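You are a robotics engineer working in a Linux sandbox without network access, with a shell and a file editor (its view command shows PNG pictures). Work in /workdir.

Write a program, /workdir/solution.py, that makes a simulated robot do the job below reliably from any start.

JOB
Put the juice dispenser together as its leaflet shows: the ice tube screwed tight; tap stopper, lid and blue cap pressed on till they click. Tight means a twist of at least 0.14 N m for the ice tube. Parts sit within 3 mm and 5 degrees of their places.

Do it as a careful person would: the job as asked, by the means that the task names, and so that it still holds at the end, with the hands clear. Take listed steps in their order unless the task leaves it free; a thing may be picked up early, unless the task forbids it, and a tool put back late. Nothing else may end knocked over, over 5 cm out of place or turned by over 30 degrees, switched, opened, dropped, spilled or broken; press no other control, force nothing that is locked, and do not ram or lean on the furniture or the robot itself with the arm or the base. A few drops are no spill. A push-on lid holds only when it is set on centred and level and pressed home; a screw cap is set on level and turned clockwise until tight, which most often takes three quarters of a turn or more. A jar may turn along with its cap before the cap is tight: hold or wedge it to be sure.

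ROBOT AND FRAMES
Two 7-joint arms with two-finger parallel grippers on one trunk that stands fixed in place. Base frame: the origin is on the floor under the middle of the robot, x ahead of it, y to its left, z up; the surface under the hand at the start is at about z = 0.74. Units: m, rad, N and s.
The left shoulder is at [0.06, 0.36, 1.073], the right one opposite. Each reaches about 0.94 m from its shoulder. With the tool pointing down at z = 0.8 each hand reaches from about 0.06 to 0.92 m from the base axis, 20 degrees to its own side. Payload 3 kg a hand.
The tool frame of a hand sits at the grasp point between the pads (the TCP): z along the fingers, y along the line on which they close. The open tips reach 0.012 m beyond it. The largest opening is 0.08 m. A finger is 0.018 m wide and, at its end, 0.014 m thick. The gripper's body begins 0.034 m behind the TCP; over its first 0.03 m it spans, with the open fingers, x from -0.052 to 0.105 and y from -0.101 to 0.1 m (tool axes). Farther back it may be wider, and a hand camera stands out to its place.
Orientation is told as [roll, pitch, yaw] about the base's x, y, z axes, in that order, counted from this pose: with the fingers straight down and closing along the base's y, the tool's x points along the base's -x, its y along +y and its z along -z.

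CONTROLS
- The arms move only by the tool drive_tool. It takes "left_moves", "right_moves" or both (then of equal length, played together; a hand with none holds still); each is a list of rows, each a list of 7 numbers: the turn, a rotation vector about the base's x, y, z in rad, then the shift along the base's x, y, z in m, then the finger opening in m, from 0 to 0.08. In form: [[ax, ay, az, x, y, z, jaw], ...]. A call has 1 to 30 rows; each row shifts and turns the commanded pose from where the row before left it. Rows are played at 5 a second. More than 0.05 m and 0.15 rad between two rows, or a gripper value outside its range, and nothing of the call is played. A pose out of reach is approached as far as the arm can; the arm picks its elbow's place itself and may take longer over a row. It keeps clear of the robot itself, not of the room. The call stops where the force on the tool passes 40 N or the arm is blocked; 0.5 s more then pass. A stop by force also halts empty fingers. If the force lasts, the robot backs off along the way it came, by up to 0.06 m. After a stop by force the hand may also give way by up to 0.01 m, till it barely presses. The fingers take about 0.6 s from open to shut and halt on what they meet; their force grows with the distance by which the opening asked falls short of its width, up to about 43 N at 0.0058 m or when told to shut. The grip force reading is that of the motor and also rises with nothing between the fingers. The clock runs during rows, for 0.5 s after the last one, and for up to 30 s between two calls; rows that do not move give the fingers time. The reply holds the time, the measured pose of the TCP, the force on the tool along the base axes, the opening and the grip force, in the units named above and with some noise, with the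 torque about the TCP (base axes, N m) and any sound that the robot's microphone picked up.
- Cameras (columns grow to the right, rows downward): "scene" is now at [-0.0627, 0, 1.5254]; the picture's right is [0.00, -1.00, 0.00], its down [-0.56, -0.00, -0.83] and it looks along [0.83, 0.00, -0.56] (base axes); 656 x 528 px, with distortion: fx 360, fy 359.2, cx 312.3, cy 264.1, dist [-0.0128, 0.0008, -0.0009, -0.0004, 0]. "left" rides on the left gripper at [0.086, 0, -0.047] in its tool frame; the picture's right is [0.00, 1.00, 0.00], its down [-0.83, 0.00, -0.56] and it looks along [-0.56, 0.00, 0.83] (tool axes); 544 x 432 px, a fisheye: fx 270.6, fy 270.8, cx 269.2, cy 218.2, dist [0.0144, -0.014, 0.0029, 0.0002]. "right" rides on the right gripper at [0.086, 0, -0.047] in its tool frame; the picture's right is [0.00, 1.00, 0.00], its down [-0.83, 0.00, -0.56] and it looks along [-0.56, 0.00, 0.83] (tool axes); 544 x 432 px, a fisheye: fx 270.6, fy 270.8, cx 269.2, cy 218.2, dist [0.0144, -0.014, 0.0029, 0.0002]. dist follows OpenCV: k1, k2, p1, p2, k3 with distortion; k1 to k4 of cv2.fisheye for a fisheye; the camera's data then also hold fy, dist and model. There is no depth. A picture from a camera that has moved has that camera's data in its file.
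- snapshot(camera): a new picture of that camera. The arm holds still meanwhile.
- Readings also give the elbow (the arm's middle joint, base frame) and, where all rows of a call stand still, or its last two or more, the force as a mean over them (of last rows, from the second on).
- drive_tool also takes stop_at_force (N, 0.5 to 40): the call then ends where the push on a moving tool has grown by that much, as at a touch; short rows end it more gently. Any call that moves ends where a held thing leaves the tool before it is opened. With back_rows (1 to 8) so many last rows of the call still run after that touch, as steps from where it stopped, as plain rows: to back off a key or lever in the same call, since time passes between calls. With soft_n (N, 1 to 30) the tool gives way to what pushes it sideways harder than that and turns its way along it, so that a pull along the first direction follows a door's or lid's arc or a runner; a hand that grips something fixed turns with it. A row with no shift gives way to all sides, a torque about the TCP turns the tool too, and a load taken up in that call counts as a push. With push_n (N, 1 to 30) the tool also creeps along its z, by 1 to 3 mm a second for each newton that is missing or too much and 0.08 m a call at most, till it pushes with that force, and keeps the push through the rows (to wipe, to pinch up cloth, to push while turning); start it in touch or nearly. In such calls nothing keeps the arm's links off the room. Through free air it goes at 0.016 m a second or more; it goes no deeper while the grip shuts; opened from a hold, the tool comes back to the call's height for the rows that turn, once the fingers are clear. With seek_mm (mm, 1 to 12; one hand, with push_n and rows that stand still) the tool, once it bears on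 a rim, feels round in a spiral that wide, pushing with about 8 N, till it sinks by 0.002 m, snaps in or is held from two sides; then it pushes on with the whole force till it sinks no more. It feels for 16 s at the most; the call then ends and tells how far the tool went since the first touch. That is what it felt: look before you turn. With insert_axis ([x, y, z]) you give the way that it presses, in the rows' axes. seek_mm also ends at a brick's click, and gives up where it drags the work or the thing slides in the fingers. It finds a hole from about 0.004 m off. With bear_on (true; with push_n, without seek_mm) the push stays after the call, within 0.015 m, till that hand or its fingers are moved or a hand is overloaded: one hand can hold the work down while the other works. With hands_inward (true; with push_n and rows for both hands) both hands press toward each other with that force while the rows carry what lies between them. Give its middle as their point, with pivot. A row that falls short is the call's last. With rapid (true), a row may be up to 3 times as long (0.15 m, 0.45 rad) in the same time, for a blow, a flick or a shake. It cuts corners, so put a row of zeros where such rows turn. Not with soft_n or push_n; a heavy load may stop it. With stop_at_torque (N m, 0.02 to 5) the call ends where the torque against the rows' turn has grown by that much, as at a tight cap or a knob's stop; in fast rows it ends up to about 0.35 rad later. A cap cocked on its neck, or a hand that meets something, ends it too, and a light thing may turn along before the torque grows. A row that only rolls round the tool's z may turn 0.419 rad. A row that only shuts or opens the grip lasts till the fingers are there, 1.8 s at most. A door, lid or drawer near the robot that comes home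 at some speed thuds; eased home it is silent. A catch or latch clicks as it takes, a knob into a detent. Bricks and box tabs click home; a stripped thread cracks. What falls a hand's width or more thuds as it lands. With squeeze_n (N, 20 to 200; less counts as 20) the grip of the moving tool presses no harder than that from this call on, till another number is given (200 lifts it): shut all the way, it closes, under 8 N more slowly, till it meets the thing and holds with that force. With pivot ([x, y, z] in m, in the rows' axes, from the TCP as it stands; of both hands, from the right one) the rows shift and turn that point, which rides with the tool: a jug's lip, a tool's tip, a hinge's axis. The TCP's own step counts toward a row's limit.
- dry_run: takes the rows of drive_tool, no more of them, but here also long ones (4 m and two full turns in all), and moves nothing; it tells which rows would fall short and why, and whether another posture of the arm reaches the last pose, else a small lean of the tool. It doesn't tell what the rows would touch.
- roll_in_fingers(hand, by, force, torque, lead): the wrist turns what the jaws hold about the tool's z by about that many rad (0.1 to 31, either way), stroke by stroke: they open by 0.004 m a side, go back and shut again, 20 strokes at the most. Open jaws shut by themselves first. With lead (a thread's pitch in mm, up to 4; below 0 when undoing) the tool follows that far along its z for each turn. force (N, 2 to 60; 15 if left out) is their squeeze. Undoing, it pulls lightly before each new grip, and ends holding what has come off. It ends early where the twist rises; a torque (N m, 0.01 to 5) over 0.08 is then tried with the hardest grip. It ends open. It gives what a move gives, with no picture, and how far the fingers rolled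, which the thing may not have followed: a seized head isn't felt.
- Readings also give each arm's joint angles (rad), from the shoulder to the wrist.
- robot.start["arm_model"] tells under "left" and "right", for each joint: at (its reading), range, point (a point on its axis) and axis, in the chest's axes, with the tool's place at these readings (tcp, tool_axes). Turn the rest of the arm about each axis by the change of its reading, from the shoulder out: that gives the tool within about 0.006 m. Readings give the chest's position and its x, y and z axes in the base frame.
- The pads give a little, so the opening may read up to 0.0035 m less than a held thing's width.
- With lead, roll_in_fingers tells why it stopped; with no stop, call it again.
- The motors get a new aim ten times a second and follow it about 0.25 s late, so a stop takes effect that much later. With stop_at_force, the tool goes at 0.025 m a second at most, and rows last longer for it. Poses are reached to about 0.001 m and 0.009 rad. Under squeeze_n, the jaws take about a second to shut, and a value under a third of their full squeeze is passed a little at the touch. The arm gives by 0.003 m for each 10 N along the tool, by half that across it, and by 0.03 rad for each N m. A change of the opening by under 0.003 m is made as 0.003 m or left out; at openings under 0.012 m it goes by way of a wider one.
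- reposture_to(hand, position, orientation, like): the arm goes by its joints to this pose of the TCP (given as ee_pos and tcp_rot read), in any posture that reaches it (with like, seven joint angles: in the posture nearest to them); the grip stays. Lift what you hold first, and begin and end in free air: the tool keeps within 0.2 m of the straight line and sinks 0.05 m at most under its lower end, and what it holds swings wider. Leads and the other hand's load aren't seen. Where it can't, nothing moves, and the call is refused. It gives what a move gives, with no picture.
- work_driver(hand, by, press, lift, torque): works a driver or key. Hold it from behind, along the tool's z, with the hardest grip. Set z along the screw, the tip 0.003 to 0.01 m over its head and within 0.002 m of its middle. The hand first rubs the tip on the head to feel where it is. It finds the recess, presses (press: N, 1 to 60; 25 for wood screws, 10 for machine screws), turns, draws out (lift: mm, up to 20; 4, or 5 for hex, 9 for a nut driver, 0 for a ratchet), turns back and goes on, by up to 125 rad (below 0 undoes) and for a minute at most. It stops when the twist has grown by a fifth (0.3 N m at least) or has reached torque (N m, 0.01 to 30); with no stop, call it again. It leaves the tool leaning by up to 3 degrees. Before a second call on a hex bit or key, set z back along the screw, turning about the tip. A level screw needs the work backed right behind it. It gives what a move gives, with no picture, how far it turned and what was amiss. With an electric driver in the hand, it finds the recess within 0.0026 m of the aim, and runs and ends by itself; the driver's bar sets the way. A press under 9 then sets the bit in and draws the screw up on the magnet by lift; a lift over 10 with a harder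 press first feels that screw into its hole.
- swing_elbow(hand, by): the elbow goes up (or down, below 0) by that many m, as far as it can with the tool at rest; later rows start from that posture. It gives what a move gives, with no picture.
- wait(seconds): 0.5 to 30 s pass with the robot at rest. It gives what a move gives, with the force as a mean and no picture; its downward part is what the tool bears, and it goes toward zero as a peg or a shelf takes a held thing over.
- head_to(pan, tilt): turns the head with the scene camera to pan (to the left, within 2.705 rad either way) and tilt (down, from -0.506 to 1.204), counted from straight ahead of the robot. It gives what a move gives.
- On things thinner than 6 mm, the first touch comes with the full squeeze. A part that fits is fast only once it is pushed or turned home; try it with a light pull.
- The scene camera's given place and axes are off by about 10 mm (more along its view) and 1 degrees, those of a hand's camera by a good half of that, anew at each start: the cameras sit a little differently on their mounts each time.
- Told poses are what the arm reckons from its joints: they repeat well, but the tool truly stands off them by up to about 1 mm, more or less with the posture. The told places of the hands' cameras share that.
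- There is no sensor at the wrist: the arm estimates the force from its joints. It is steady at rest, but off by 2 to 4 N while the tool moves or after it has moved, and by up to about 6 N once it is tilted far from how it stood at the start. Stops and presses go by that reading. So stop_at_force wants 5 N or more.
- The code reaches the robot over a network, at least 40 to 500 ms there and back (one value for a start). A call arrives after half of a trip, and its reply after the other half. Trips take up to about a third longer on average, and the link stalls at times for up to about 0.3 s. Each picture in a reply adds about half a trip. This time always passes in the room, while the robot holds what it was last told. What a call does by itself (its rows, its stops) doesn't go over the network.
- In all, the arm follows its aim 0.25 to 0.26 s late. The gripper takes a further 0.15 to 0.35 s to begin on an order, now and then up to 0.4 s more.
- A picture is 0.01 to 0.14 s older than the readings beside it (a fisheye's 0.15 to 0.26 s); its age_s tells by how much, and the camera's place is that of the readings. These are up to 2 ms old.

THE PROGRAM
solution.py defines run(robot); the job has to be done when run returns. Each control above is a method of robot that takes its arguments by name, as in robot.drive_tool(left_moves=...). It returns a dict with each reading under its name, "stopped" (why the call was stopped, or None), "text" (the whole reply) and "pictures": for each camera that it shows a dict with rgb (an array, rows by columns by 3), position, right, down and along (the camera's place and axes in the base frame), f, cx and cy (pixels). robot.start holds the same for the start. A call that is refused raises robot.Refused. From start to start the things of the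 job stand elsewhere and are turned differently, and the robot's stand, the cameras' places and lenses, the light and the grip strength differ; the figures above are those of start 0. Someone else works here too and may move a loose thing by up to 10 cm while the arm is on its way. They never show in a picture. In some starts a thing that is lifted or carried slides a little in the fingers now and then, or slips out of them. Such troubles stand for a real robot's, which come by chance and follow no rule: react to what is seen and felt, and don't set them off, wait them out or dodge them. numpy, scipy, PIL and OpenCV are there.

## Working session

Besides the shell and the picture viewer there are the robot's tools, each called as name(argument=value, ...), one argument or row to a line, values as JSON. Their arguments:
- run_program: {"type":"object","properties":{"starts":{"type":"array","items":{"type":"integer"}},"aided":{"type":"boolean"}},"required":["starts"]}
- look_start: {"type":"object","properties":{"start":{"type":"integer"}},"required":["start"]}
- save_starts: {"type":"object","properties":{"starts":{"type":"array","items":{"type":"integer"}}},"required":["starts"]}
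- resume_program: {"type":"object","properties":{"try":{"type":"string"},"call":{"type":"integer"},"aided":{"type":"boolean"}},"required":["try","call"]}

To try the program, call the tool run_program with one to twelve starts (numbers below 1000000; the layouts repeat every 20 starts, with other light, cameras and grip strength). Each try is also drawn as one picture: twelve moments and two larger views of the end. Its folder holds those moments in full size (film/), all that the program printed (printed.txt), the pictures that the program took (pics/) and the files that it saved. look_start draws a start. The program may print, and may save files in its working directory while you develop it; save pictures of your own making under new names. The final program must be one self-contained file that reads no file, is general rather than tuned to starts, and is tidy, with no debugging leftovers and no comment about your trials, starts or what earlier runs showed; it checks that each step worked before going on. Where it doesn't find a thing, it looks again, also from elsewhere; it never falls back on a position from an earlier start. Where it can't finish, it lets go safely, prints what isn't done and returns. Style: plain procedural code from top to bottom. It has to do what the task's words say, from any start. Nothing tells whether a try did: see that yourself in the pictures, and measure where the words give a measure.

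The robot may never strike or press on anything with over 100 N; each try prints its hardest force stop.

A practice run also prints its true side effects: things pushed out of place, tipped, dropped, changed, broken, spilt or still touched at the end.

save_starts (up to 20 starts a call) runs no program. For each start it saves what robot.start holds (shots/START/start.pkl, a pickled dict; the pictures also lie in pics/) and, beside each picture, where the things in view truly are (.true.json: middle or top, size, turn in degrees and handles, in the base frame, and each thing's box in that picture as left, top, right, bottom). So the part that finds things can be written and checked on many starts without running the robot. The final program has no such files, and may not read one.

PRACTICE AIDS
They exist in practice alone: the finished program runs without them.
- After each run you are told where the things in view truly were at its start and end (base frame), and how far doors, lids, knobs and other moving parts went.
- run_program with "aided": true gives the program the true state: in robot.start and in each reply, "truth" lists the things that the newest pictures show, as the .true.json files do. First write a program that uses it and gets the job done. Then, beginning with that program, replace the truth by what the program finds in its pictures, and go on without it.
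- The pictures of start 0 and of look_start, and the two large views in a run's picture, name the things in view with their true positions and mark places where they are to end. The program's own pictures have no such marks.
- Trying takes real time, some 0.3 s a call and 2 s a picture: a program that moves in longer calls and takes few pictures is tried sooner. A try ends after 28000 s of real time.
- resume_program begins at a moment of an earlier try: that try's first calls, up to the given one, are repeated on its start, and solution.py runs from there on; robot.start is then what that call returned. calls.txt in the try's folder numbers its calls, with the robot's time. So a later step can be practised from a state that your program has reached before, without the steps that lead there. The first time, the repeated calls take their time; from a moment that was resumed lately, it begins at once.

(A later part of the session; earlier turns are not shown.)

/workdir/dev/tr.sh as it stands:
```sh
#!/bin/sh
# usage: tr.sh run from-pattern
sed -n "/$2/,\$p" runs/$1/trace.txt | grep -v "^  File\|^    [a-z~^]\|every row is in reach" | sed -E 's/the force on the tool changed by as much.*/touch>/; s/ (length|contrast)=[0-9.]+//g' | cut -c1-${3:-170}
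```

run_program(
  starts=[220,221,222,223,224,225,226,227,228,229,230,231],
  aided=true,
)

```text
start 220: the program ran to its end; ended at 430 s after 236 calls; force stops 0; side effects: none; picture: runs/032_start220/film.png
truly, at the start (base frame, m): dispenser stand middle [0.761, 0.157, 0.808], turned 82.0 degrees; drip cup middle [0.653, -0.084, 0.754], turned -92.0 degrees; drip grid middle [0.652, -0.179, 0.773], turned -92.0 degrees; dispenser tank middle [0.757, 0.461, 0.811], turned -91.0 degrees; tap stopper middle [0.721, -0.146, 0.759], turned -92.0 degrees; ice tube middle [0.818, 0.339, 0.828], turned -91.0 degrees; dispenser lid middle [0.81, -0.106, 0.759], turned -92.0 degrees; ice tube cap middle [0.768, -0.228, 0.753], turned -92.0 degrees; dispenser parts tray middle [0.74, -0.152, 0.754], turned -92.0 degrees; ripe mango bottle middle [0.835, -0.51, 0.814], turned -40.0 degrees; dispenser tank tray middle [0.735, 0.421, 0.747], turned -91.0 degrees
truly, at the end (base frame, m): dispenser stand middle [0.671, 0.136, 0.808], turned -68.0 degrees; drip cup middle [0.615, 0.112, 0.762], turned -64.0 degrees; drip grid middle [0.614, 0.112, 0.771], turned -78.0 degrees; dispenser tank middle [0.683, 0.141, 0.912], turned -69.0 degrees; tap stopper middle [0.614, 0.114, 0.882], turned -78.0 degrees; ice tube middle [0.705, 0.149, 0.934], turned -94.0 degrees; dispenser lid middle [0.705, 0.149, 0.986], turned -63.0 degrees; ice tube cap middle [0.705, 0.149, 1.016], turned -94.0 degrees
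The dispenser is put together.

start 221: the program ran to its end; ended at 484 s after 238 calls; force stops 0; side effects: none; picture: runs/032_start221/film.png
truly, at the start (base frame, m): dispenser stand middle [0.493, 0.116, 0.808], turned 63.0 degrees; drip cup middle [0.406, -0.119, 0.754], turned -89.0 degrees; drip grid middle [0.41, -0.213, 0.773], turned -89.0 degrees; dispenser tank middle [0.497, 0.427, 0.811], turned -81.0 degrees; tap stopper middle [0.478, -0.177, 0.759], turned -89.0 degrees; ice tube middle [0.578, 0.318, 0.828], turned -81.0 degrees; dispenser lid middle [0.564, -0.132, 0.759], turned -89.0 degrees; ice tube cap middle [0.53, -0.256, 0.753], turned -89.0 degrees; dispenser parts tray middle [0.498, -0.181, 0.754], turned -89.0 degrees; dispenser leaflet middle [0.783, 0.066, 0.873], turned -89.0 degrees; ripe mango bottle middle [0.585, -0.56, 0.814], turned -40.0 degrees; dispenser tank tray middle [0.482, 0.384, 0.747], turned -81.0 degrees
truly, at the end (base frame, m): dispenser stand middle [0.486, 0.106, 0.808], turned -69.0 degrees; drip cup middle [0.43, 0.084, 0.762], turned -21.0 degrees; drip grid middle [0.429, 0.084, 0.771], turned 11.0 degrees; dispenser tank middle [0.498, 0.11, 0.912], turned -69.0 degrees; tap stopper middle [0.429, 0.083, 0.882], turned -50.0 degrees; ice tube middle [0.52, 0.118, 0.934], turned -79.0 degrees; dispenser lid middle [0.52, 0.118, 0.986], turned -56.0 degrees; ice tube cap middle [0.52, 0.118, 1.016], turned -96.0 degrees; dispenser tank tray middle [0.482, 0.384, 0.747], turned -81.0 degrees; ripe mango bottle middle [0.585, -0.56, 0.814], turned -40.0 degrees; dispenser parts tray middle [0.498, -0.181, 0.754], turned -89.0 degrees; green mango bottle middle [0.585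, -0.645, 0.814], turned -15.0 degrees
The dispenser is put together.

start 222: the program ran to its end; ended at 406 s after 221 calls; force stops 0; side effects: none; picture: runs/032_start222/film.png
truly, at the start (base frame, m): dispenser stand middle [0.403, 0.067, 0.808], turned -60.0 degrees; drip cup middle [0.354, -0.133, 0.754], turned -90.0 degrees; drip grid middle [0.356, -0.228, 0.773], turned -90.0 degrees; dispenser tank middle [0.465, 0.379, 0.811], turned -92.0 degrees; tap stopper middle [0.424, -0.192, 0.759], turned -90.0 degrees; ice tube middle [0.523, 0.256, 0.828], turned -92.0 degrees; dispenser lid middle [0.512, -0.149, 0.759], turned -90.0 degrees; ice tube cap middle [0.474, -0.272, 0.753], turned -90.0 degrees; dispenser leaflet middle [0.743, 0.042, 0.873], turned -83.0 degrees; dispenser parts tray middle [0.444, -0.197, 0.754], turned -90.0 degrees; ripe mango bottle middle [0.535, -0.61, 0.814], turned -40.0 degrees
truly, at the end (base frame, m): dispenser stand middle [0.402, 0.068, 0.808], turned -61.0 degrees; drip cup middle [0.348, 0.039, 0.762], turned 1.0 degrees; drip grid middle [0.349, 0.039, 0.771], turned 144.0 degrees; dispenser tank middle [0.414, 0.074, 0.912], turned -61.0 degrees; tap stopper middle [0.349, 0.038, 0.882], turned 145.0 degrees; ice tube middle [0.434, 0.085, 0.934], turned -90.0 degrees; dispenser lid middle [0.434, 0.085, 0.986], turned -55.0 degrees; ice tube cap middle [0.434, 0.085, 1.016], turned -92.0 degrees; dispenser tank tray middle [0.441, 0.34, 0.747], turned -92.0 degrees; ripe mango bottle middle [0.535, -0.61, 0.814], turned -40.0 degrees; dispenser parts tray middle [0.444, -0.197, 0.754], turned -90.0 degrees
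The dispenser is put together.

start 223: the program ran to its end; ended at 507 s after 258 calls; force stops 1, the hardest at 40 N; side effects: none; picture: runs/032_start223/film.png
truly, at the start (base frame, m): dispenser stand middle [0.58, 0.116, 0.808], turned -90.0 degrees; drip cup middle [0.447, -0.052, 0.754], turned -85.0 degrees; drip grid middle [0.457, -0.146, 0.773], turned -85.0 degrees; dispenser tank middle [0.552, 0.469, 0.811], turned -88.0 degrees; tap stopper middle [0.522, -0.106, 0.759], turned -85.0 degrees; ice tube middle [0.618, 0.351, 0.828], turned -88.0 degrees; dispenser lid middle [0.606, -0.055, 0.759], turned -85.0 degrees; ice tube cap middle [0.579, -0.181, 0.753], turned -85.0 degrees; ripe mango bottle middle [0.635, -0.51, 0.814], turned -40.0 degrees; dispenser parts tray middle [0.542, -0.109, 0.754], turned -85.0 degrees; green mango bottle middle [0.635, -0.595, 0.814], turned -15.0 degrees; dispenser leaflet middle [0.849, 0.141, 0.873], turned -81.0 degrees; green mango bottle middle [0.795, -0.51, 0.814], turned 10.0 degrees; dispenser tank tray middle [0.531, 0.428, 0.747], turned -88.0 degrees; mango milk bottle middle [0.795, -0.595, 0.814], turned 35.0 degrees; mango milk bottle middle [0.635, -0.68, 0.814], turned 60.0 degrees
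truly, at the end (base frame, m): dispenser stand middle [0.571, 0.157, 0.808], turned -72.0 degrees; drip cup middle [0.512, 0.139, 0.762], turned -45.0 degrees; drip grid middle [0.512, 0.139, 0.771], turned -24.0 degrees; dispenser tank middle [0.583, 0.161, 0.912], turned -73.0 degrees; tap stopper middle [0.512, 0.139, 0.882], turned -85.0 degrees; ice tube middle [0.605, 0.168, 0.934], turned -100.0 degrees; dispenser lid middle [0.605, 0.168, 0.986], turned -61.0 degrees; ice tube cap middle [0.605, 0.168, 1.016], turned -101.0 degrees; dispenser tank tray middle [0.531, 0.428, 0.747], turned -88.0 degrees; ripe mango bottle middle [0.635, -0.51, 0.814], turned -40.0 degrees; green mango bottle middle [0.635, -0.595, 0.814], turned -15.0 degrees
Trouble: the hand touched something on its way to the cup
The dispenser is put together.

start 224: the program ran to its end; ended at 614 s after 293 calls; force stops 0; side effects: none; picture: runs/032_start224/film.png
truly, at the start (base frame, m): dispenser stand middle [0.445, 0.05, 0.808], turned 64.0 degrees; drip cup middle [0.403, -0.154, 0.754], turned -92.0 degrees; drip grid middle [0.403, -0.249, 0.773], turned -92.0 degrees; dispenser tank middle [0.522, 0.366, 0.811], turned -92.0 degrees; tap stopper middle [0.472, -0.216, 0.759], turned -92.0 degrees; ice tube middle [0.581, 0.244, 0.828], turned -92.0 degrees; dispenser lid middle [0.561, -0.176, 0.759], turned -92.0 degrees; ice tube cap middle [0.519, -0.298, 0.753], turned -92.0 degrees; dispenser leaflet middle [0.771, 0.14, 0.873], turned -92.0 degrees; dispenser parts tray middle [0.492, -0.222, 0.754], turned -92.0 degrees; ripe mango bottle middle [0.585, -0.61, 0.814], turned -40.0 degrees; green mango bottle middle [0.745, -0.61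, 0.814], turned 10.0 degrees; green mango bottle middle [0.585, -0.695, 0.814], turned -15.0 degrees; dispenser tank tray middle [0.499, 0.327, 0.747], turned -92.0 degrees
truly, at the end (base frame, m): dispenser stand middle [0.437, 0.054, 0.808], turned -68.0 degrees; drip cup middle [0.382, 0.031, 0.762], turned -12.0 degrees; drip grid middle [0.382, 0.032, 0.771], turned -9.0 degrees; dispenser tank middle [0.449, 0.059, 0.912], turned -67.0 degrees; tap stopper middle [0.381, 0.03, 0.882], turned -57.0 degrees; ice tube middle [0.471, 0.068, 0.934], turned -88.0 degrees; dispenser lid middle [0.471, 0.068, 0.986], turned -54.0 degrees; ice tube cap middle [0.471, 0.068, 1.016], turned -93.0 degrees; dispenser tank tray middle [0.499, 0.327, 0.747], turned -92.0 degrees; dispenser parts tray middle [0.492, -0.222, 0.754], turned -92.0 degrees; ripe mango bottle middle [0.585, -0.61, 0.814], turned -40.0 degrees
Trouble: the right hand was stopped: stopped in row 2 (right hand): the held thing left the tool; the commanded pose is now the measured one
Trouble: the right hand was stopped: stopped in row 2 (right hand): the held thing left the tool; the commanded pose is now the measured one
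The dispenser is put together.

start 225: the program ran to its end; ended at 429 s after 237 calls; force stops 0; side effects: none; picture: runs/032_start225/film.png
truly, at the start (base frame, m): dispenser stand middle [0.413, 0.262, 0.808], turned 140.0 degrees; drip cup middle [0.35, 0.055, 0.754], turned -92.0 degrees; drip grid middle [0.349, -0.04, 0.773], turned -92.0 degrees; dispenser tank middle [0.454, 0.586, 0.811], turned -96.0 degrees; tap stopper middle [0.419, -0.008, 0.759], turned -92.0 degrees; ice tube middle [0.505, 0.46, 0.828], turned -96.0 degrees; dispenser lid middle [0.508, 0.033, 0.759], turned -92.0 degrees; ice tube cap middle [0.466, -0.089, 0.753], turned -92.0 degrees; dispenser leaflet middle [0.729, 0.249, 0.873], turned -93.0 degrees; dispenser parts tray middle [0.438, -0.013, 0.754], turned -92.0 degrees; dispenser tank tray middle [0.429, 0.548, 0.747], turned -96.0 degrees; ripe mango bottle middle [0.535, -0.41, 0.814], turned -40.0 degrees
truly, at the end (base frame, m): dispenser stand middle [0.402, 0.26, 0.808], turned -75.0 degrees; drip cup middle [0.342, 0.246, 0.762], turned -74.0 degrees; drip grid middle [0.341, 0.246, 0.771], turned -46.0 degrees; dispenser tank middle [0.414, 0.264, 0.912], turned -75.0 degrees; tap stopper middle [0.343, 0.245, 0.882], turned -102.0 degrees; ice tube middle [0.437, 0.27, 0.934], turned -99.0 degrees; dispenser lid middle [0.437, 0.27, 0.986], turned -54.0 degrees; ice tube cap middle [0.437, 0.27, 1.016], turned -77.0 degrees; ripe mango bottle middle [0.535, -0.41, 0.814], turned -40.0 degrees; green mango bottle middle [0.535, -0.495, 0.814], turned -15.0 degrees; dispenser tank tray middle [0.429, 0.548, 0.747], turned -96.0 degrees; mango milk bottle middle [0.535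, -0.58, 0.814], turned 60.0 degrees; green mango bottle middle [0.695, -0.41, 0.814], turned 10.0 degrees; mango milk bottle middle [0.695, -0.495, 0.814], turned 35.0 degrees
The dispenser is put together.

start 226: the program ran to its end; ended at 572 s after 280 calls; force stops 0; side effects: none; picture: runs/032_start226/film.png
truly, at the start (base frame, m): dispenser stand middle [0.438, 0.098, 0.808], turned -109.0 degrees; drip cup middle [0.405, -0.097, 0.754], turned -90.0 degrees; drip grid middle [0.406, -0.192, 0.773], turned -90.0 degrees; dispenser tank middle [0.519, 0.394, 0.811], turned -93.0 degrees; tap stopper middle [0.474, -0.158, 0.759], turned -90.0 degrees; ice tube middle [0.575, 0.271, 0.828], turned -93.0 degrees; dispenser lid middle [0.562, -0.115, 0.759], turned -90.0 degrees; ice tube cap middle [0.524, -0.238, 0.753], turned -90.0 degrees; ripe mango bottle middle [0.585, -0.56, 0.814], turned -40.0 degrees; dispenser leaflet middle [0.774, 0.058, 0.873], turned -90.0 degrees; green mango bottle middle [0.585, -0.645, 0.814], turned -15.0 degrees; green mango bottle middle [0.745, -0.56, 0.814], turned 10.0 degrees; dispenser tank tray middle [0.495, 0.355, 0.747], turned -93.0 degrees; dispenser parts tray middle [0.494, -0.163, 0.754], turned -90.0 degrees; mango milk bottle middle [0.745, -0.645, 0.814], turned 35.0 degrees; mango milk bottle middle [0.585, -0.73, 0.814], turned 60.0 degrees
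truly, at the end (base frame, m): dispenser stand middle [0.43, 0.087, 0.808], turned -73.0 degrees; drip cup middle [0.372, 0.07, 0.762], turned -41.0 degrees; drip grid middle [0.372, 0.069, 0.771], turned 1.0 degrees; dispenser tank middle [0.443, 0.091, 0.912], turned -73.0 degrees; tap stopper middle [0.372, 0.069, 0.882], turned -59.0 degrees; ice tube middle [0.465, 0.097, 0.934], turned -82.0 degrees; dispenser lid middle [0.465, 0.097, 0.986], turned -63.0 degrees; ice tube cap middle [0.465, 0.097, 1.016], turned -87.0 degrees; dispenser tank tray middle [0.495, 0.355, 0.747], turned -93.0 degrees; ripe mango bottle middle [0.585, -0.56, 0.814], turned -40.0 degrees; dispenser parts tray middle [0.488, -0.167, 0.754], turned -90.0 degrees; green mango bottle middle [0.585, -0.645, 0.814], turned -15.0 degrees
Trouble: the stopper did not go into its place
Trouble: the fingers did not close on the lid
The dispenser is put together.

start 227: the program ran to its end; ended at 409 s after 236 calls; force stops 1, the hardest at 40 N; side effects: none; picture: runs/032_start227/film.png
truly, at the start (base frame, m): dispenser stand middle [0.462, 0.162, 0.808], turned -93.0 degrees; drip cup middle [0.358, -0.021, 0.754], turned -90.0 degrees; drip grid middle [0.36, -0.116, 0.773], turned -90.0 degrees; dispenser tank middle [0.468, 0.435, 0.811], turned -93.0 degrees; tap stopper middle [0.428, -0.081, 0.759], turned -90.0 degrees; ice tube middle [0.525, 0.311, 0.828], turned -93.0 degrees; dispenser lid middle [0.516, -0.038, 0.759], turned -90.0 degrees; ice tube cap middle [0.478, -0.161, 0.753], turned -90.0 degrees; dispenser leaflet middle [0.74, 0.129, 0.873], turned -99.0 degrees; dispenser tank tray middle [0.445, 0.396, 0.747], turned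 -93.0 degrees; dispenser parts tray middle [0.448, -0.086, 0.754], turned -90.0 degrees; green mango bottle middle [0.695, -0.51, 0.814], turned 10.0 degrees; ripe mango bottle middle [0.535, -0.51, 0.814], turned -40.0 degrees
truly, at the end (base frame, m): dispenser stand middle [0.452, 0.15, 0.808], turned -73.0 degrees; drip cup middle [0.394, 0.131, 0.762], turned -62.0 degrees; drip grid middle [0.393, 0.131, 0.771], turned -14.0 degrees; dispenser tank middle [0.464, 0.154, 0.912], turned -74.0 degrees; tap stopper middle [0.393, 0.133, 0.882], turned -61.0 degrees; ice tube middle [0.486, 0.16, 0.934], turned -128.0 degrees; dispenser lid middle [0.486, 0.16, 0.986], turned -54.0 degrees; ice tube cap middle [0.486, 0.16, 1.016], turned -85.0 degrees; ripe mango bottle middle [0.535, -0.51, 0.814], turned -40.0 degrees; dispenser tank tray middle [0.445, 0.396, 0.747], turned -93.0 degrees; green mango bottle middle [0.535, -0.595, 0.814], turned -15.0 degrees; green mango bottle middle [0.695, -0.51, 0.814], turned 10.0 degrees; mango milk bottle middle [0.535, -0.68, 0.814], turned 60.0 degrees
The dispenser is put together.

start 228: the program ran to its end; ended at 558 s after 271 calls; force stops 0; side effects: none; picture: runs/032_start228/film.png
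truly, at the start (base frame, m): dispenser stand middle [0.681, 0.126, 0.808], turned -78.0 degrees; drip cup middle [0.605, -0.085, 0.754], turned -90.0 degrees; drip grid middle [0.607, -0.18, 0.773], turned -90.0 degrees; dispenser tank middle [0.719, 0.435, 0.811], turned -90.0 degrees; tap stopper middle [0.675, -0.145, 0.759], turned -90.0 degrees; ice tube middle [0.782, 0.315, 0.828], turned -90.0 degrees; dispenser lid middle [0.763, -0.102, 0.759], turned -90.0 degrees; ice tube cap middle [0.725, -0.225, 0.753], turned -90.0 degrees; dispenser parts tray middle [0.695, -0.15, 0.754], turned -90.0 degrees; ripe mango bottle middle [0.785, -0.56, 0.814], turned -40.0 degrees
truly, at the end (base frame, m): dispenser stand middle [0.682, 0.127, 0.808], turned -79.0 degrees; drip cup middle [0.622, 0.115, 0.762], turned -147.0 degrees; drip grid middle [0.622, 0.114, 0.771], turned -86.0 degrees; dispenser tank middle [0.694, 0.13, 0.912], turned -80.0 degrees; tap stopper middle [0.622, 0.117, 0.882], turned -89.0 degrees; ice tube middle [0.717, 0.134, 0.934], turned -88.0 degrees; dispenser lid middle [0.717, 0.134, 0.986], turned -68.0 degrees; ice tube cap middle [0.717, 0.134, 1.016], turned -94.0 degrees
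Trouble: the right hand was stopped: stopped in row 7 (right hand): the held thing left the tool; the commanded pose is now the measured one
Trouble: the fingers did not close on the lid
The dispenser is put together.

start 229: the program ran to its end; ended at 413 s after 234 calls; force stops 0; side effects: none; picture: runs/032_start229/film.png
truly, at the start (base frame, m): dispenser stand middle [0.46, 0.165, 0.808], turned 88.0 degrees; drip cup middle [0.41, -0.039, 0.754], turned -94.0 degrees; drip grid middle [0.406, -0.134, 0.773], turned -94.0 degrees; dispenser tank middle [0.501, 0.484, 0.811], turned -86.0 degrees; tap stopper middle [0.476, -0.104, 0.759], turned -94.0 degrees; ice tube middle [0.572, 0.369, 0.828], turned -86.0 degrees; dispenser lid middle [0.566, -0.066, 0.759], turned -94.0 degrees; ice tube cap middle [0.521, -0.187, 0.753], turned -94.0 degrees; dispenser leaflet middle [0.797, 0.166, 0.873], turned -94.0 degrees; ripe mango bottle middle [0.585, -0.51, 0.814], turned -40.0 degrees; dispenser parts tray middle [0.495, -0.11, 0.754], turned -94.0 degrees; dispenser tank tray middle [0.482, 0.443, 0.747], turned -86.0 degrees; green mango bottle middle [0.745, -0.51, 0.814], turned 10.0 degrees
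truly, at the end (base frame, m): dispenser stand middle [0.448, 0.166, 0.808], turned -63.0 degrees; drip cup middle [0.394, 0.138, 0.762], turned -61.0 degrees; drip grid middle [0.393, 0.137, 0.771], turned -10.0 degrees; dispenser tank middle [0.459, 0.173, 0.912], turned -64.0 degrees; tap stopper middle [0.393, 0.14, 0.882], turned -68.0 degrees; ice tube middle [0.48, 0.183, 0.934], turned -88.0 degrees; dispenser lid middle [0.48, 0.183, 0.986], turned -52.0 degrees; ice tube cap middle [0.48, 0.183, 1.016], turned -92.0 degrees; ripe mango bottle middle [0.585, -0.51, 0.814], turned -40.0 degrees; dispenser tank tray middle [0.482, 0.443, 0.747], turned -86.0 degrees; green mango bottle middle [0.585, -0.595, 0.814], turned -15.0 degrees
The dispenser is put together.

start 230: the program ran to its end; ended at 379 s after 216 calls; force stops 0; side effects: none; picture: runs/032_start230/film.png
truly, at the start (base frame, m): dispenser stand middle [0.394, 0.263, 0.808], turned -54.0 degrees; drip cup middle [0.348, 0.045, 0.754], turned -92.0 degrees; drip grid middle [0.347, -0.05, 0.773], turned -92.0 degrees; dispenser tank middle [0.466, 0.567, 0.811], turned -94.0 degrees; tap stopper middle [0.416, -0.018, 0.759], turned -92.0 degrees; ice tube middle [0.521, 0.443, 0.828], turned -94.0 degrees; dispenser lid middle [0.506, 0.022, 0.759], turned -92.0 degrees; ice tube cap middle [0.463, -0.099, 0.753], turned -92.0 degrees; dispenser leaflet middle [0.745, 0.233, 0.873], turned -83.0 degrees; dispenser tank tray middle [0.442, 0.529, 0.747], turned -94.0 degrees; dispenser parts tray middle [0.436, -0.023, 0.754], turned -92.0 degrees; ripe mango bottle middle [0.535, -0.41, 0.814], turned -40.0 degrees; green mango bottle middle [0.695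, -0.41, 0.814], turned 10.0 degrees
truly, at the end (base frame, m): dispenser stand middle [0.393, 0.264, 0.808], turned -55.0 degrees; drip cup middle [0.343, 0.228, 0.762], turned -50.0 degrees; drip grid middle [0.343, 0.228, 0.771], turned -23.0 degrees; dispenser tank middle [0.404, 0.271, 0.912], turned -56.0 degrees; tap stopper middle [0.342, 0.231, 0.882], turned -82.0 degrees; ice tube middle [0.423, 0.284, 0.934], turned -96.0 degrees; dispenser lid middle [0.423, 0.284, 0.986], turned -52.0 degrees; ice tube cap middle [0.423, 0.284, 1.016], turned -75.0 degrees; ripe mango bottle middle [0.535, -0.41, 0.814], turned -40.0 degrees; green mango bottle middle [0.535, -0.495, 0.814], turned -15.0 degrees; dispenser tank tray middle [0.442, 0.529, 0.747], turned -94.0 degrees; mango milk bottle middle [0.535, -0.58, 0.814], turned 60.0 degrees; green mango bottle middle [0.695, -0.41, 0.814], turned 10.0 degrees; mango milk bottle middle [0.695, -0.495, 0.814], turned 35.0 degrees
Trouble: the left hand fell short of its aim
The dispenser is put together.

start 231: the program ran to its end; ended at 948 s after 400 calls; force stops 0; side effects: none; picture: runs/032_start231/film.png
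truly, at the start (base frame, m): dispenser stand middle [0.461, 0.173, 0.808], turned 78.0 degrees; drip cup middle [0.356, -0.069, 0.754], turned -89.0 degrees; drip grid middle [0.36, -0.164, 0.773], turned -89.0 degrees; dispenser tank middle [0.474, 0.526, 0.811], turned -90.0 degrees; tap stopper middle [0.428, -0.127, 0.759], turned -89.0 degrees; ice tube middle [0.538, 0.406, 0.828], turned -90.0 degrees; dispenser lid middle [0.515, -0.082, 0.759], turned -89.0 degrees; ice tube cap middle [0.479, -0.206, 0.753], turned -89.0 degrees; green mango bottle middle [0.695, -0.51, 0.814], turned 10.0 degrees; dispenser leaflet middle [0.73, 0.114, 0.873], turned -90.0 degrees; ripe mango bottle middle [0.535, -0.51, 0.814], turned -40.0 degrees; dispenser parts tray middle [0.448, -0.132, 0.754], turned -89.0 degrees; mango milk bottle middle [0.695, -0.595, 0.814], turned 35.0 degrees; dispenser tank tray middle [0.453, 0.486, 0.747], turned -90.0 degrees; green mango bottle middle [0.535, -0.595, 0.814], turned -15.0 degrees
truly, at the end (base frame, m): dispenser stand middle [0.45, 0.175, 0.808], turned -69.0 degrees; drip cup middle [0.394, 0.153, 0.762], turned -28.0 degrees; drip grid middle [0.395, 0.153, 0.771], turned 93.0 degrees; dispenser tank middle [0.462, 0.18, 0.912], turned -70.0 degrees; tap stopper middle [0.393, 0.154, 0.882], turned -60.0 degrees; ice tube middle [0.508, 0.286, 0.824], turned -99.0 degrees; dispenser lid middle [0.515, -0.082, 0.759], turned -89.0 degrees; ice tube cap middle [0.48, -0.206, 0.753], turned -89.0 degrees; ripe mango bottle middle [0.535, -0.51, 0.814], turned -40.0 degrees; dispenser tank tray middle [0.453, 0.486, 0.747], turned -90.0 degrees; green mango bottle middle [0.535, -0.595, 0.814], turned -15.0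 degrees; dispenser parts tray middle [0.448, -0.132, 0.754], turned -89.0 degrees; green mango bottle middle [0.695, -0.51, 0.814], turned 10.0 degrees; mango milk bottle middle [0.535, -0.68, 0.814], turned 60.0 degrees
d is not where it was
Trouble: the left hand was stopped: stopped in row 6 (left hand): the held thing left the tool; the commanded pose is now the measured one
Trouble: the hand touched something on its way to the tube
Trouble: the hand touched something on its way to the tube
Trouble: the hand touched something on its way to the tube
Trouble: the hand touched something on its way to the tube
Trouble: the hand touched something on its way to the tube
Trouble: the hand touched something on its way to the tube
Trouble: the hand touched something on its way to the tube
Not done: tube, lid, cap.
```

```bash
cd /workdir && sh dev/tr.sh 032_start231 "= tube" 170 | grep -v "is_there" | head -60; echo; grep -n "Trouble" runs/032_start231/trace.txt | head -4
```

```text
  ===== tube 
  grasp  how=(5.5 0.0 144.0) room=55.93 reach=-304.91
[view 38 left t=419 call 217]
  shut  opening=39.80
    <call 223 drive_tool t=429.5: heard: thud | stopped in row 6 (left hand): the held thing left the tool; the commanded pose is now the measured one>
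Trouble: the left hand was stopped: stopped in row 6 (left hand): the held thing left the tool; the commanded pose is now the measured one
[view 39 left t=436 call 229]
[view 40 left t=440 call 233]
[view 41 left t=465 call 236]
[view 42 left t=469 call 239]
  resting tube ERR(0.5 -0.4 0.0) share=0.82 lean=0.01
  grasp  how=(-99.4 0.0 144.0) room=-12.79 reach=-332.10
[view 43 left t=490 call 243]
    <call 246 drive_tool t=494.4: stopped in row 2 (left hand): touch>
Trouble: the hand touched something on its way to the tube
[view 44 left t=504 call 253]
[view 45 left t=508 call 256]
[view 46 left t=531 call 259]
[view 47 left t=535 call 262]
  resting tube ERR(0.4 -0.4 0.3) tilt 0.1/0 share=0.82 lean=0.08
  grasp  how=(-99.4 0.0 144.0) room=-12.69 reach=-332.43
[view 48 left t=559 call 266]
    <call 269 drive_tool t=562.8: stopped in row 2 (left hand): touch>
Trouble: the hand touched something on its way to the tube
[view 49 left t=571 call 275]
[view 50 left t=575 call 278]
[view 51 left t=596 call 281]
[view 52 left t=600 call 284]
  resting tube ERR(0.8 -0.5 -0.1) share=0.82 lean=0.00
  grasp  how=(-99.4 0.0 144.0) room=-12.83 reach=-331.88
[view 53 left t=622 call 288]
    <call 291 drive_tool t=626.4: stopped in row 2 (left hand): touch>
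Trouble: the hand touched something on its way to the tube
[view 54 left t=635 call 297]
[view 55 left t=639 call 300]
[view 56 left t=661 call 303]
[view 57 left t=665 call 306]
  resting tube ERR(0.3 -0.7 0.2) tilt 0.1/0 share=0.83 lean=0.06
  grasp  how=(-99.5 0.0 144.0) room=-13.05 reach=-331.99
[view 58 left t=688 call 310]
    <call 313 drive_tool t=691.7: stopped in row 2 (left hand): touch>
Trouble: the hand touched something on its way to the tube
[view 59 left t=701 call 320]
[view 60 left t=705 call 323]
[view 61 left t=726 call 326]
[view 62 left t=730 call 329]
  resting tube ERR(0.5 -0.7 0.1) tilt 0.1/0 share=0.85 lean=0.10
  grasp  how=(-99.5 0.0 144.0) room=-12.90 reach=-331.99
[view 63 left t=752 call 333]
    <call 336 drive_tool t=756.1: stopped in row 3 (left hand): touch>
Trouble: the hand touched something on its way to the tube
[view 64 left t=764 call 342]
[view 65 left t=768 call 345]
[view 66 left t=790 call 348]
[view 67 left t=794 call 351]
  resting tube ERR(0.4 -0.7 0.3) tilt 0.1/0 share=0.83 lean=0.07
  grasp  how=(-99.5 0.0 144.0) room=-12.92 reach=-332.24
[view 68 left t=816 call 355]
    <call 358 drive_tool t=820.0: stopped in row 3 (left hand): touch>
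Trouble: the hand touched something on its way to the tube

39:Trouble: the hand touched something on its way to the cup
71:Trouble: the grid is not where it was
146:Trouble: the left hand was stopped: stopped in row 6 (left hand): the held thing left the tool; the commanded pose is now the measured one
159:Trouble: the hand touched something on its way to the tube
```

View /workdir/runs/032_start231/film.png

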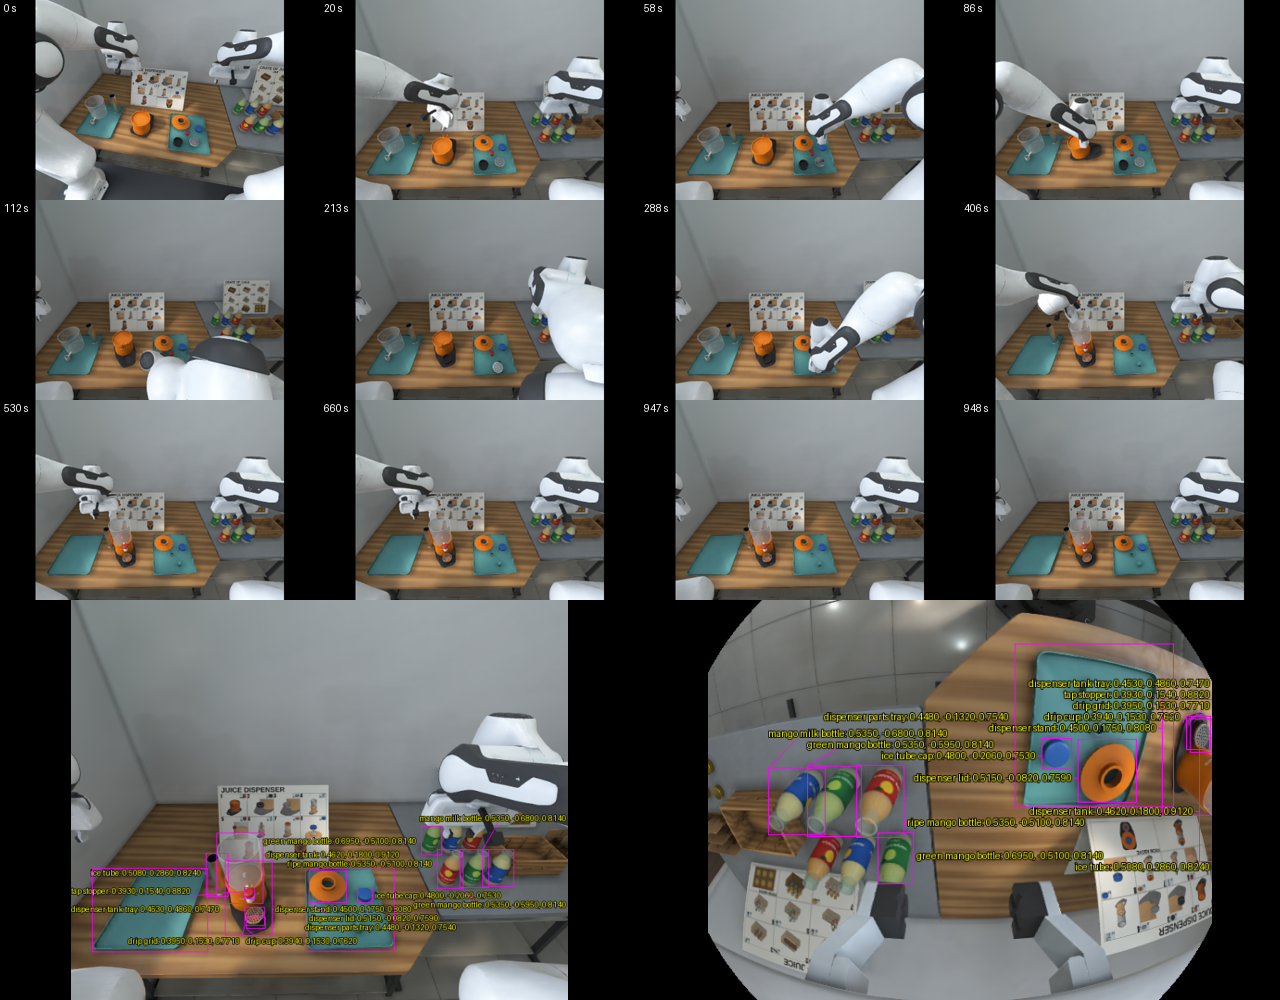

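```bash
cd /workdir && for s in 220 221 222 223 224 225 226 227 228 229 230 231; do echo -n "$s: "; grep "grasp" runs/032_start$s/trace.txt | sed -E 's/.*how=\(([^)]*)\) room=([-0-9.]+).*/[\1|\2]/; s/\.0//g' | head -12| tr '\n' ' '; echo; done; echo; sh dev/tr.sh 032_start223 "= cup" 170 | grep -v "is_there" | head -24;  sh dev/tr.sh 032_start231 "= cup" 170 | grep -v "is_there" | head -44
```

```text
220: [-5 33 9|6.82] [7.1 33 3.5|37.39] [8 0 110|60.23] [8 25 15|10.70] [-1.5 0 144|61.32] [8.7 20 19.5|27.26] [40.6 20 4|8.21] 
221: [-45.1 33 9|6.39] [-77.3 33 3.5|17.98] [8.7 0 110|54.99] [-16.3 25 15|7.87] [-4.6 0 144|34.14] [14.4 0 19.5|261] [52.6 0 4|10.79] 
222: [-62.2 33 9|6.24] [154.2 33 3.5|12.65] [2.4 0 110|61.80] [154.8 25 15|7.80] [-2.7 0 144|28.26] [15.1 0 19.5|26.12] [52 0 4|11.48] 
223: [-1.5 33 9|6.59] [-23.5 33 9|8.17] [-41.7 33 3.5|16.21] [2 0 110|58.59] [18.8 25 15|8.70] [9 0 144|10.24] [19.2 0 19.5|26.37] [59.1 0 4|12.50] 
224: [-59.1 33 9|6.26] [127.9 33 3.5|16.36] [177.9 33 3.5|7.73] [0.6 0 110|61.21] [-10.7 25 15|10.66] [-2.6 0 144|45.41] [10.3 0 19.5|265] [10.1 0 19.5|27.68] [47.9 0 4|9.88] 
225: [-5 33 12|8.55] [-32.2 33 3.5|23.24] [18.1 0 110|65.69] [24.5 25 15|10.33] [2.6 0 144|35.73] [21.3 0 19.5|142] [43.7 0 4|7.87] 
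226: [-32.7 33 9|6.16] [-74.1 33 3.5|16.30] [3.9 0 110|62.19] [-14 25 15|9.23] [-9.9 0 144|38.99] [15.9 0 19.5|26.64] [16.5 0 19.5|36.87] [44.7 0 4|8.46] 
227: [-11.3 33 9|5.46] [-60.8 33 3.5|13.39] [9.7 0 110|62.33] [-12.8 25 15|9.53] [34 0 144|11.50] [15.2 0 19.5|23.72] [45.5 0 4|8.40] 
228: [-3.4 33 12|9.13] [105.8 33 9|6.40] [8 33 3.5|37.67] [6.3 0 110|59.96] [9.2 25 15|11.46] [-3.6 0 144|21.66] [10.2 20 19.5|275] [10.5 20 19.5|33.50] [41.5 20 4|8.12] 
229: [-7.5 33 9|6.81] [-56.9 33 3.5|147] [5.2 0 110|57.25] [1.7 25 15|13.47] [0.9 0 144|471] [10.1 0 19.5|26.23] [50.6 0 4|12.67] 
230: [-5.5 33 9|5.65] [-32.8 33 3.5|233] [15.6 0 110|63.20] [23.9 25 15|10.25] [0.2 0 144|27.95] [20.7 0 19.5|28.25] [42.9 0 4|7.92] 
231: [-35.5 33 9|5.87] [-39 33 9|2.16] [-66.8 33 3.5|14.63] [186.5 33 3.5|114] [10.8 0 110|59.51] [-7.6 25 15|11.11] [5.5 0 144|55.93] [-99.4 0 144|-12.79] [-99.4 0 144|-12.69] [-99.4 0 144|-12.83] [-99.5 0 144|-135] [-99.5 0 144|-12.90] 

  ===== cup 
[view 11 left t=83 call 48]
    <call 52 drive_tool t=94.1: stopped in row 21 (left hand): the force on the tool passed its limit at 40 N (the readings are from after the stop); the commanded pose i
[view 12 left t=100 call 58]
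  grasp  how=(-1.5 33.0 9.0) room=6.59 reach=-347.74
[view 13 right t=109 call 64]
    <call 66 drive_tool t=112.5: stopped in row 7 (right hand): touch>
Trouble: the hand touched something on its way to the cup
[view 14 right t=125 call 75]
[view 15 right t=130 call 78]
[view 16 right t=155 call 81]
[view 17 right t=159 call 84]
  resting cup ERR(0.0 -0.1 0.4) tilt 0.3/0 share=0.84 lean=0.32
  grasp  how=(-23.5 33.0 9.0) room=8.17 reach=-339.03
[view 18 right t=187 call 88]
  shut  opening=57.10
[view 19 right t=198 call 96]
  grip cup ERR(-0.2 -0.1 0.5) tilt 0.2/1 share=0.90 shift=(-0.4 -0.2 0.2) turn=(-0.2 0.1 0.0)
[view 20 right t=203 call 100]
  grip cup ERR(-0.6 -0.3 -0.3) share=0.85 shift=(0.3 0.1 -0.1) turn=(0.0 0.1 -0.0)
    <call 102 drive_tool t=206.8: stopped in row 8 (right hand): touch>
  lowered  touched=True proud=(-0.0 0.3 -0.0) heard=[]
[view 21 right t=212 call 108]
  seat  off=(1.2 0.2 -0.4) turn=(0.1 -0.4 -0.0)
  ===== cup 
[view 11 left t=74 call 47]
[view 12 left t=100 call 59]
  grasp  how=(-35.5 33.0 9.0) room=5.87 reach=-351.06
[view 13 right t=109 call 65]
    <call 67 drive_tool t=112.2: stopped in row 8 (right hand): touch>
Trouble: the hand touched something on its way to the cup
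[view 14 right t=121 call 75]
[view 15 right t=125 call 78]
[view 16 right t=151 call 81]
[view 17 right t=155 call 84]
  resting cup ERR(-0.5 -0.4 -0.3) tilt 0.2/0 share=0.86 lean=0.23
  grasp  how=(-39.0 33.0 9.0) room=2.16 reach=-366.08
[view 18 right t=187 call 88]
  shut  opening=56.80
[view 19 right t=197 call 96]
  grip cup ERR(0.3 -0.0 0.5) tilt 0.3/0 share=0.91 shift=(-0.7 0.0 -0.5) turn=(0.1 0.0 0.0)
[view 20 right t=201 call 100]
  grip cup ERR(-0.8 0.2 0.5) tilt 0.4/1 share=0.88 shift=(0.4 -0.0 -0.3) turn=(-0.1 -0.2 -0.0)
    <call 102 drive_tool t=204.4: stopped in row 7 (right hand): touch>
  lowered  touched=True proud=(0.0 0.2 0.5) heard=[]
[view 21 right t=209 call 108]
  seat  off=(0.4 0.1 0.4) turn=(-0.3 -0.1 -0.0)
  ===== grid 
  grasp  how=(-66.8 33.0 3.5) room=14.63 reach=-373.51
[view 22 right t=223 call 114]
  found grid ERR(1.4 4.6 11.2) tilt 0.0/39 score=0.96 share=0.41
Trouble: the grid is not where it was
[view 23 right t=233 call 122]
[view 24 right t=237 call 125]
[view 25 right t=267 call 128]
[view 26 right t=271 call 131]
  resting grid ERR(0.2 0.3 0.2) tilt 40.0/39 share=0.85 lean=40.04
  grasp  how=(186.5 33.0 3.5) room=11.04 reach=-389.81
[view 27 right t=294 call 135]
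  shut  opening=56.80
[view 28 right t=307 call 143]
  grip grid ERR(-2.6 1.0 -0.7) tilt 0.2/1 share=0.60 shift=(-0.0 1.6 -0.5) turn=(0.3 0.2 0.2)
[view 29 right t=312 call 147]
  grip grid ERR(-2.2 0.1 0.1) tilt 1.1/1 share=0.64 shift=(-0.1 -0.2 0.3) turn=(0.1 0.7 -0.1)
    <call 149 drive_tool t=314.9: stopped in row 7 (right hand): touch>
  lowered  touched=True proud=(0.0 0.2 2.7) heard=[]
[view 30 right t=320 call 155]
  seat  off=(1.2 0.3 -0.1) turn=(0.1 -0.7 -0.0)
```

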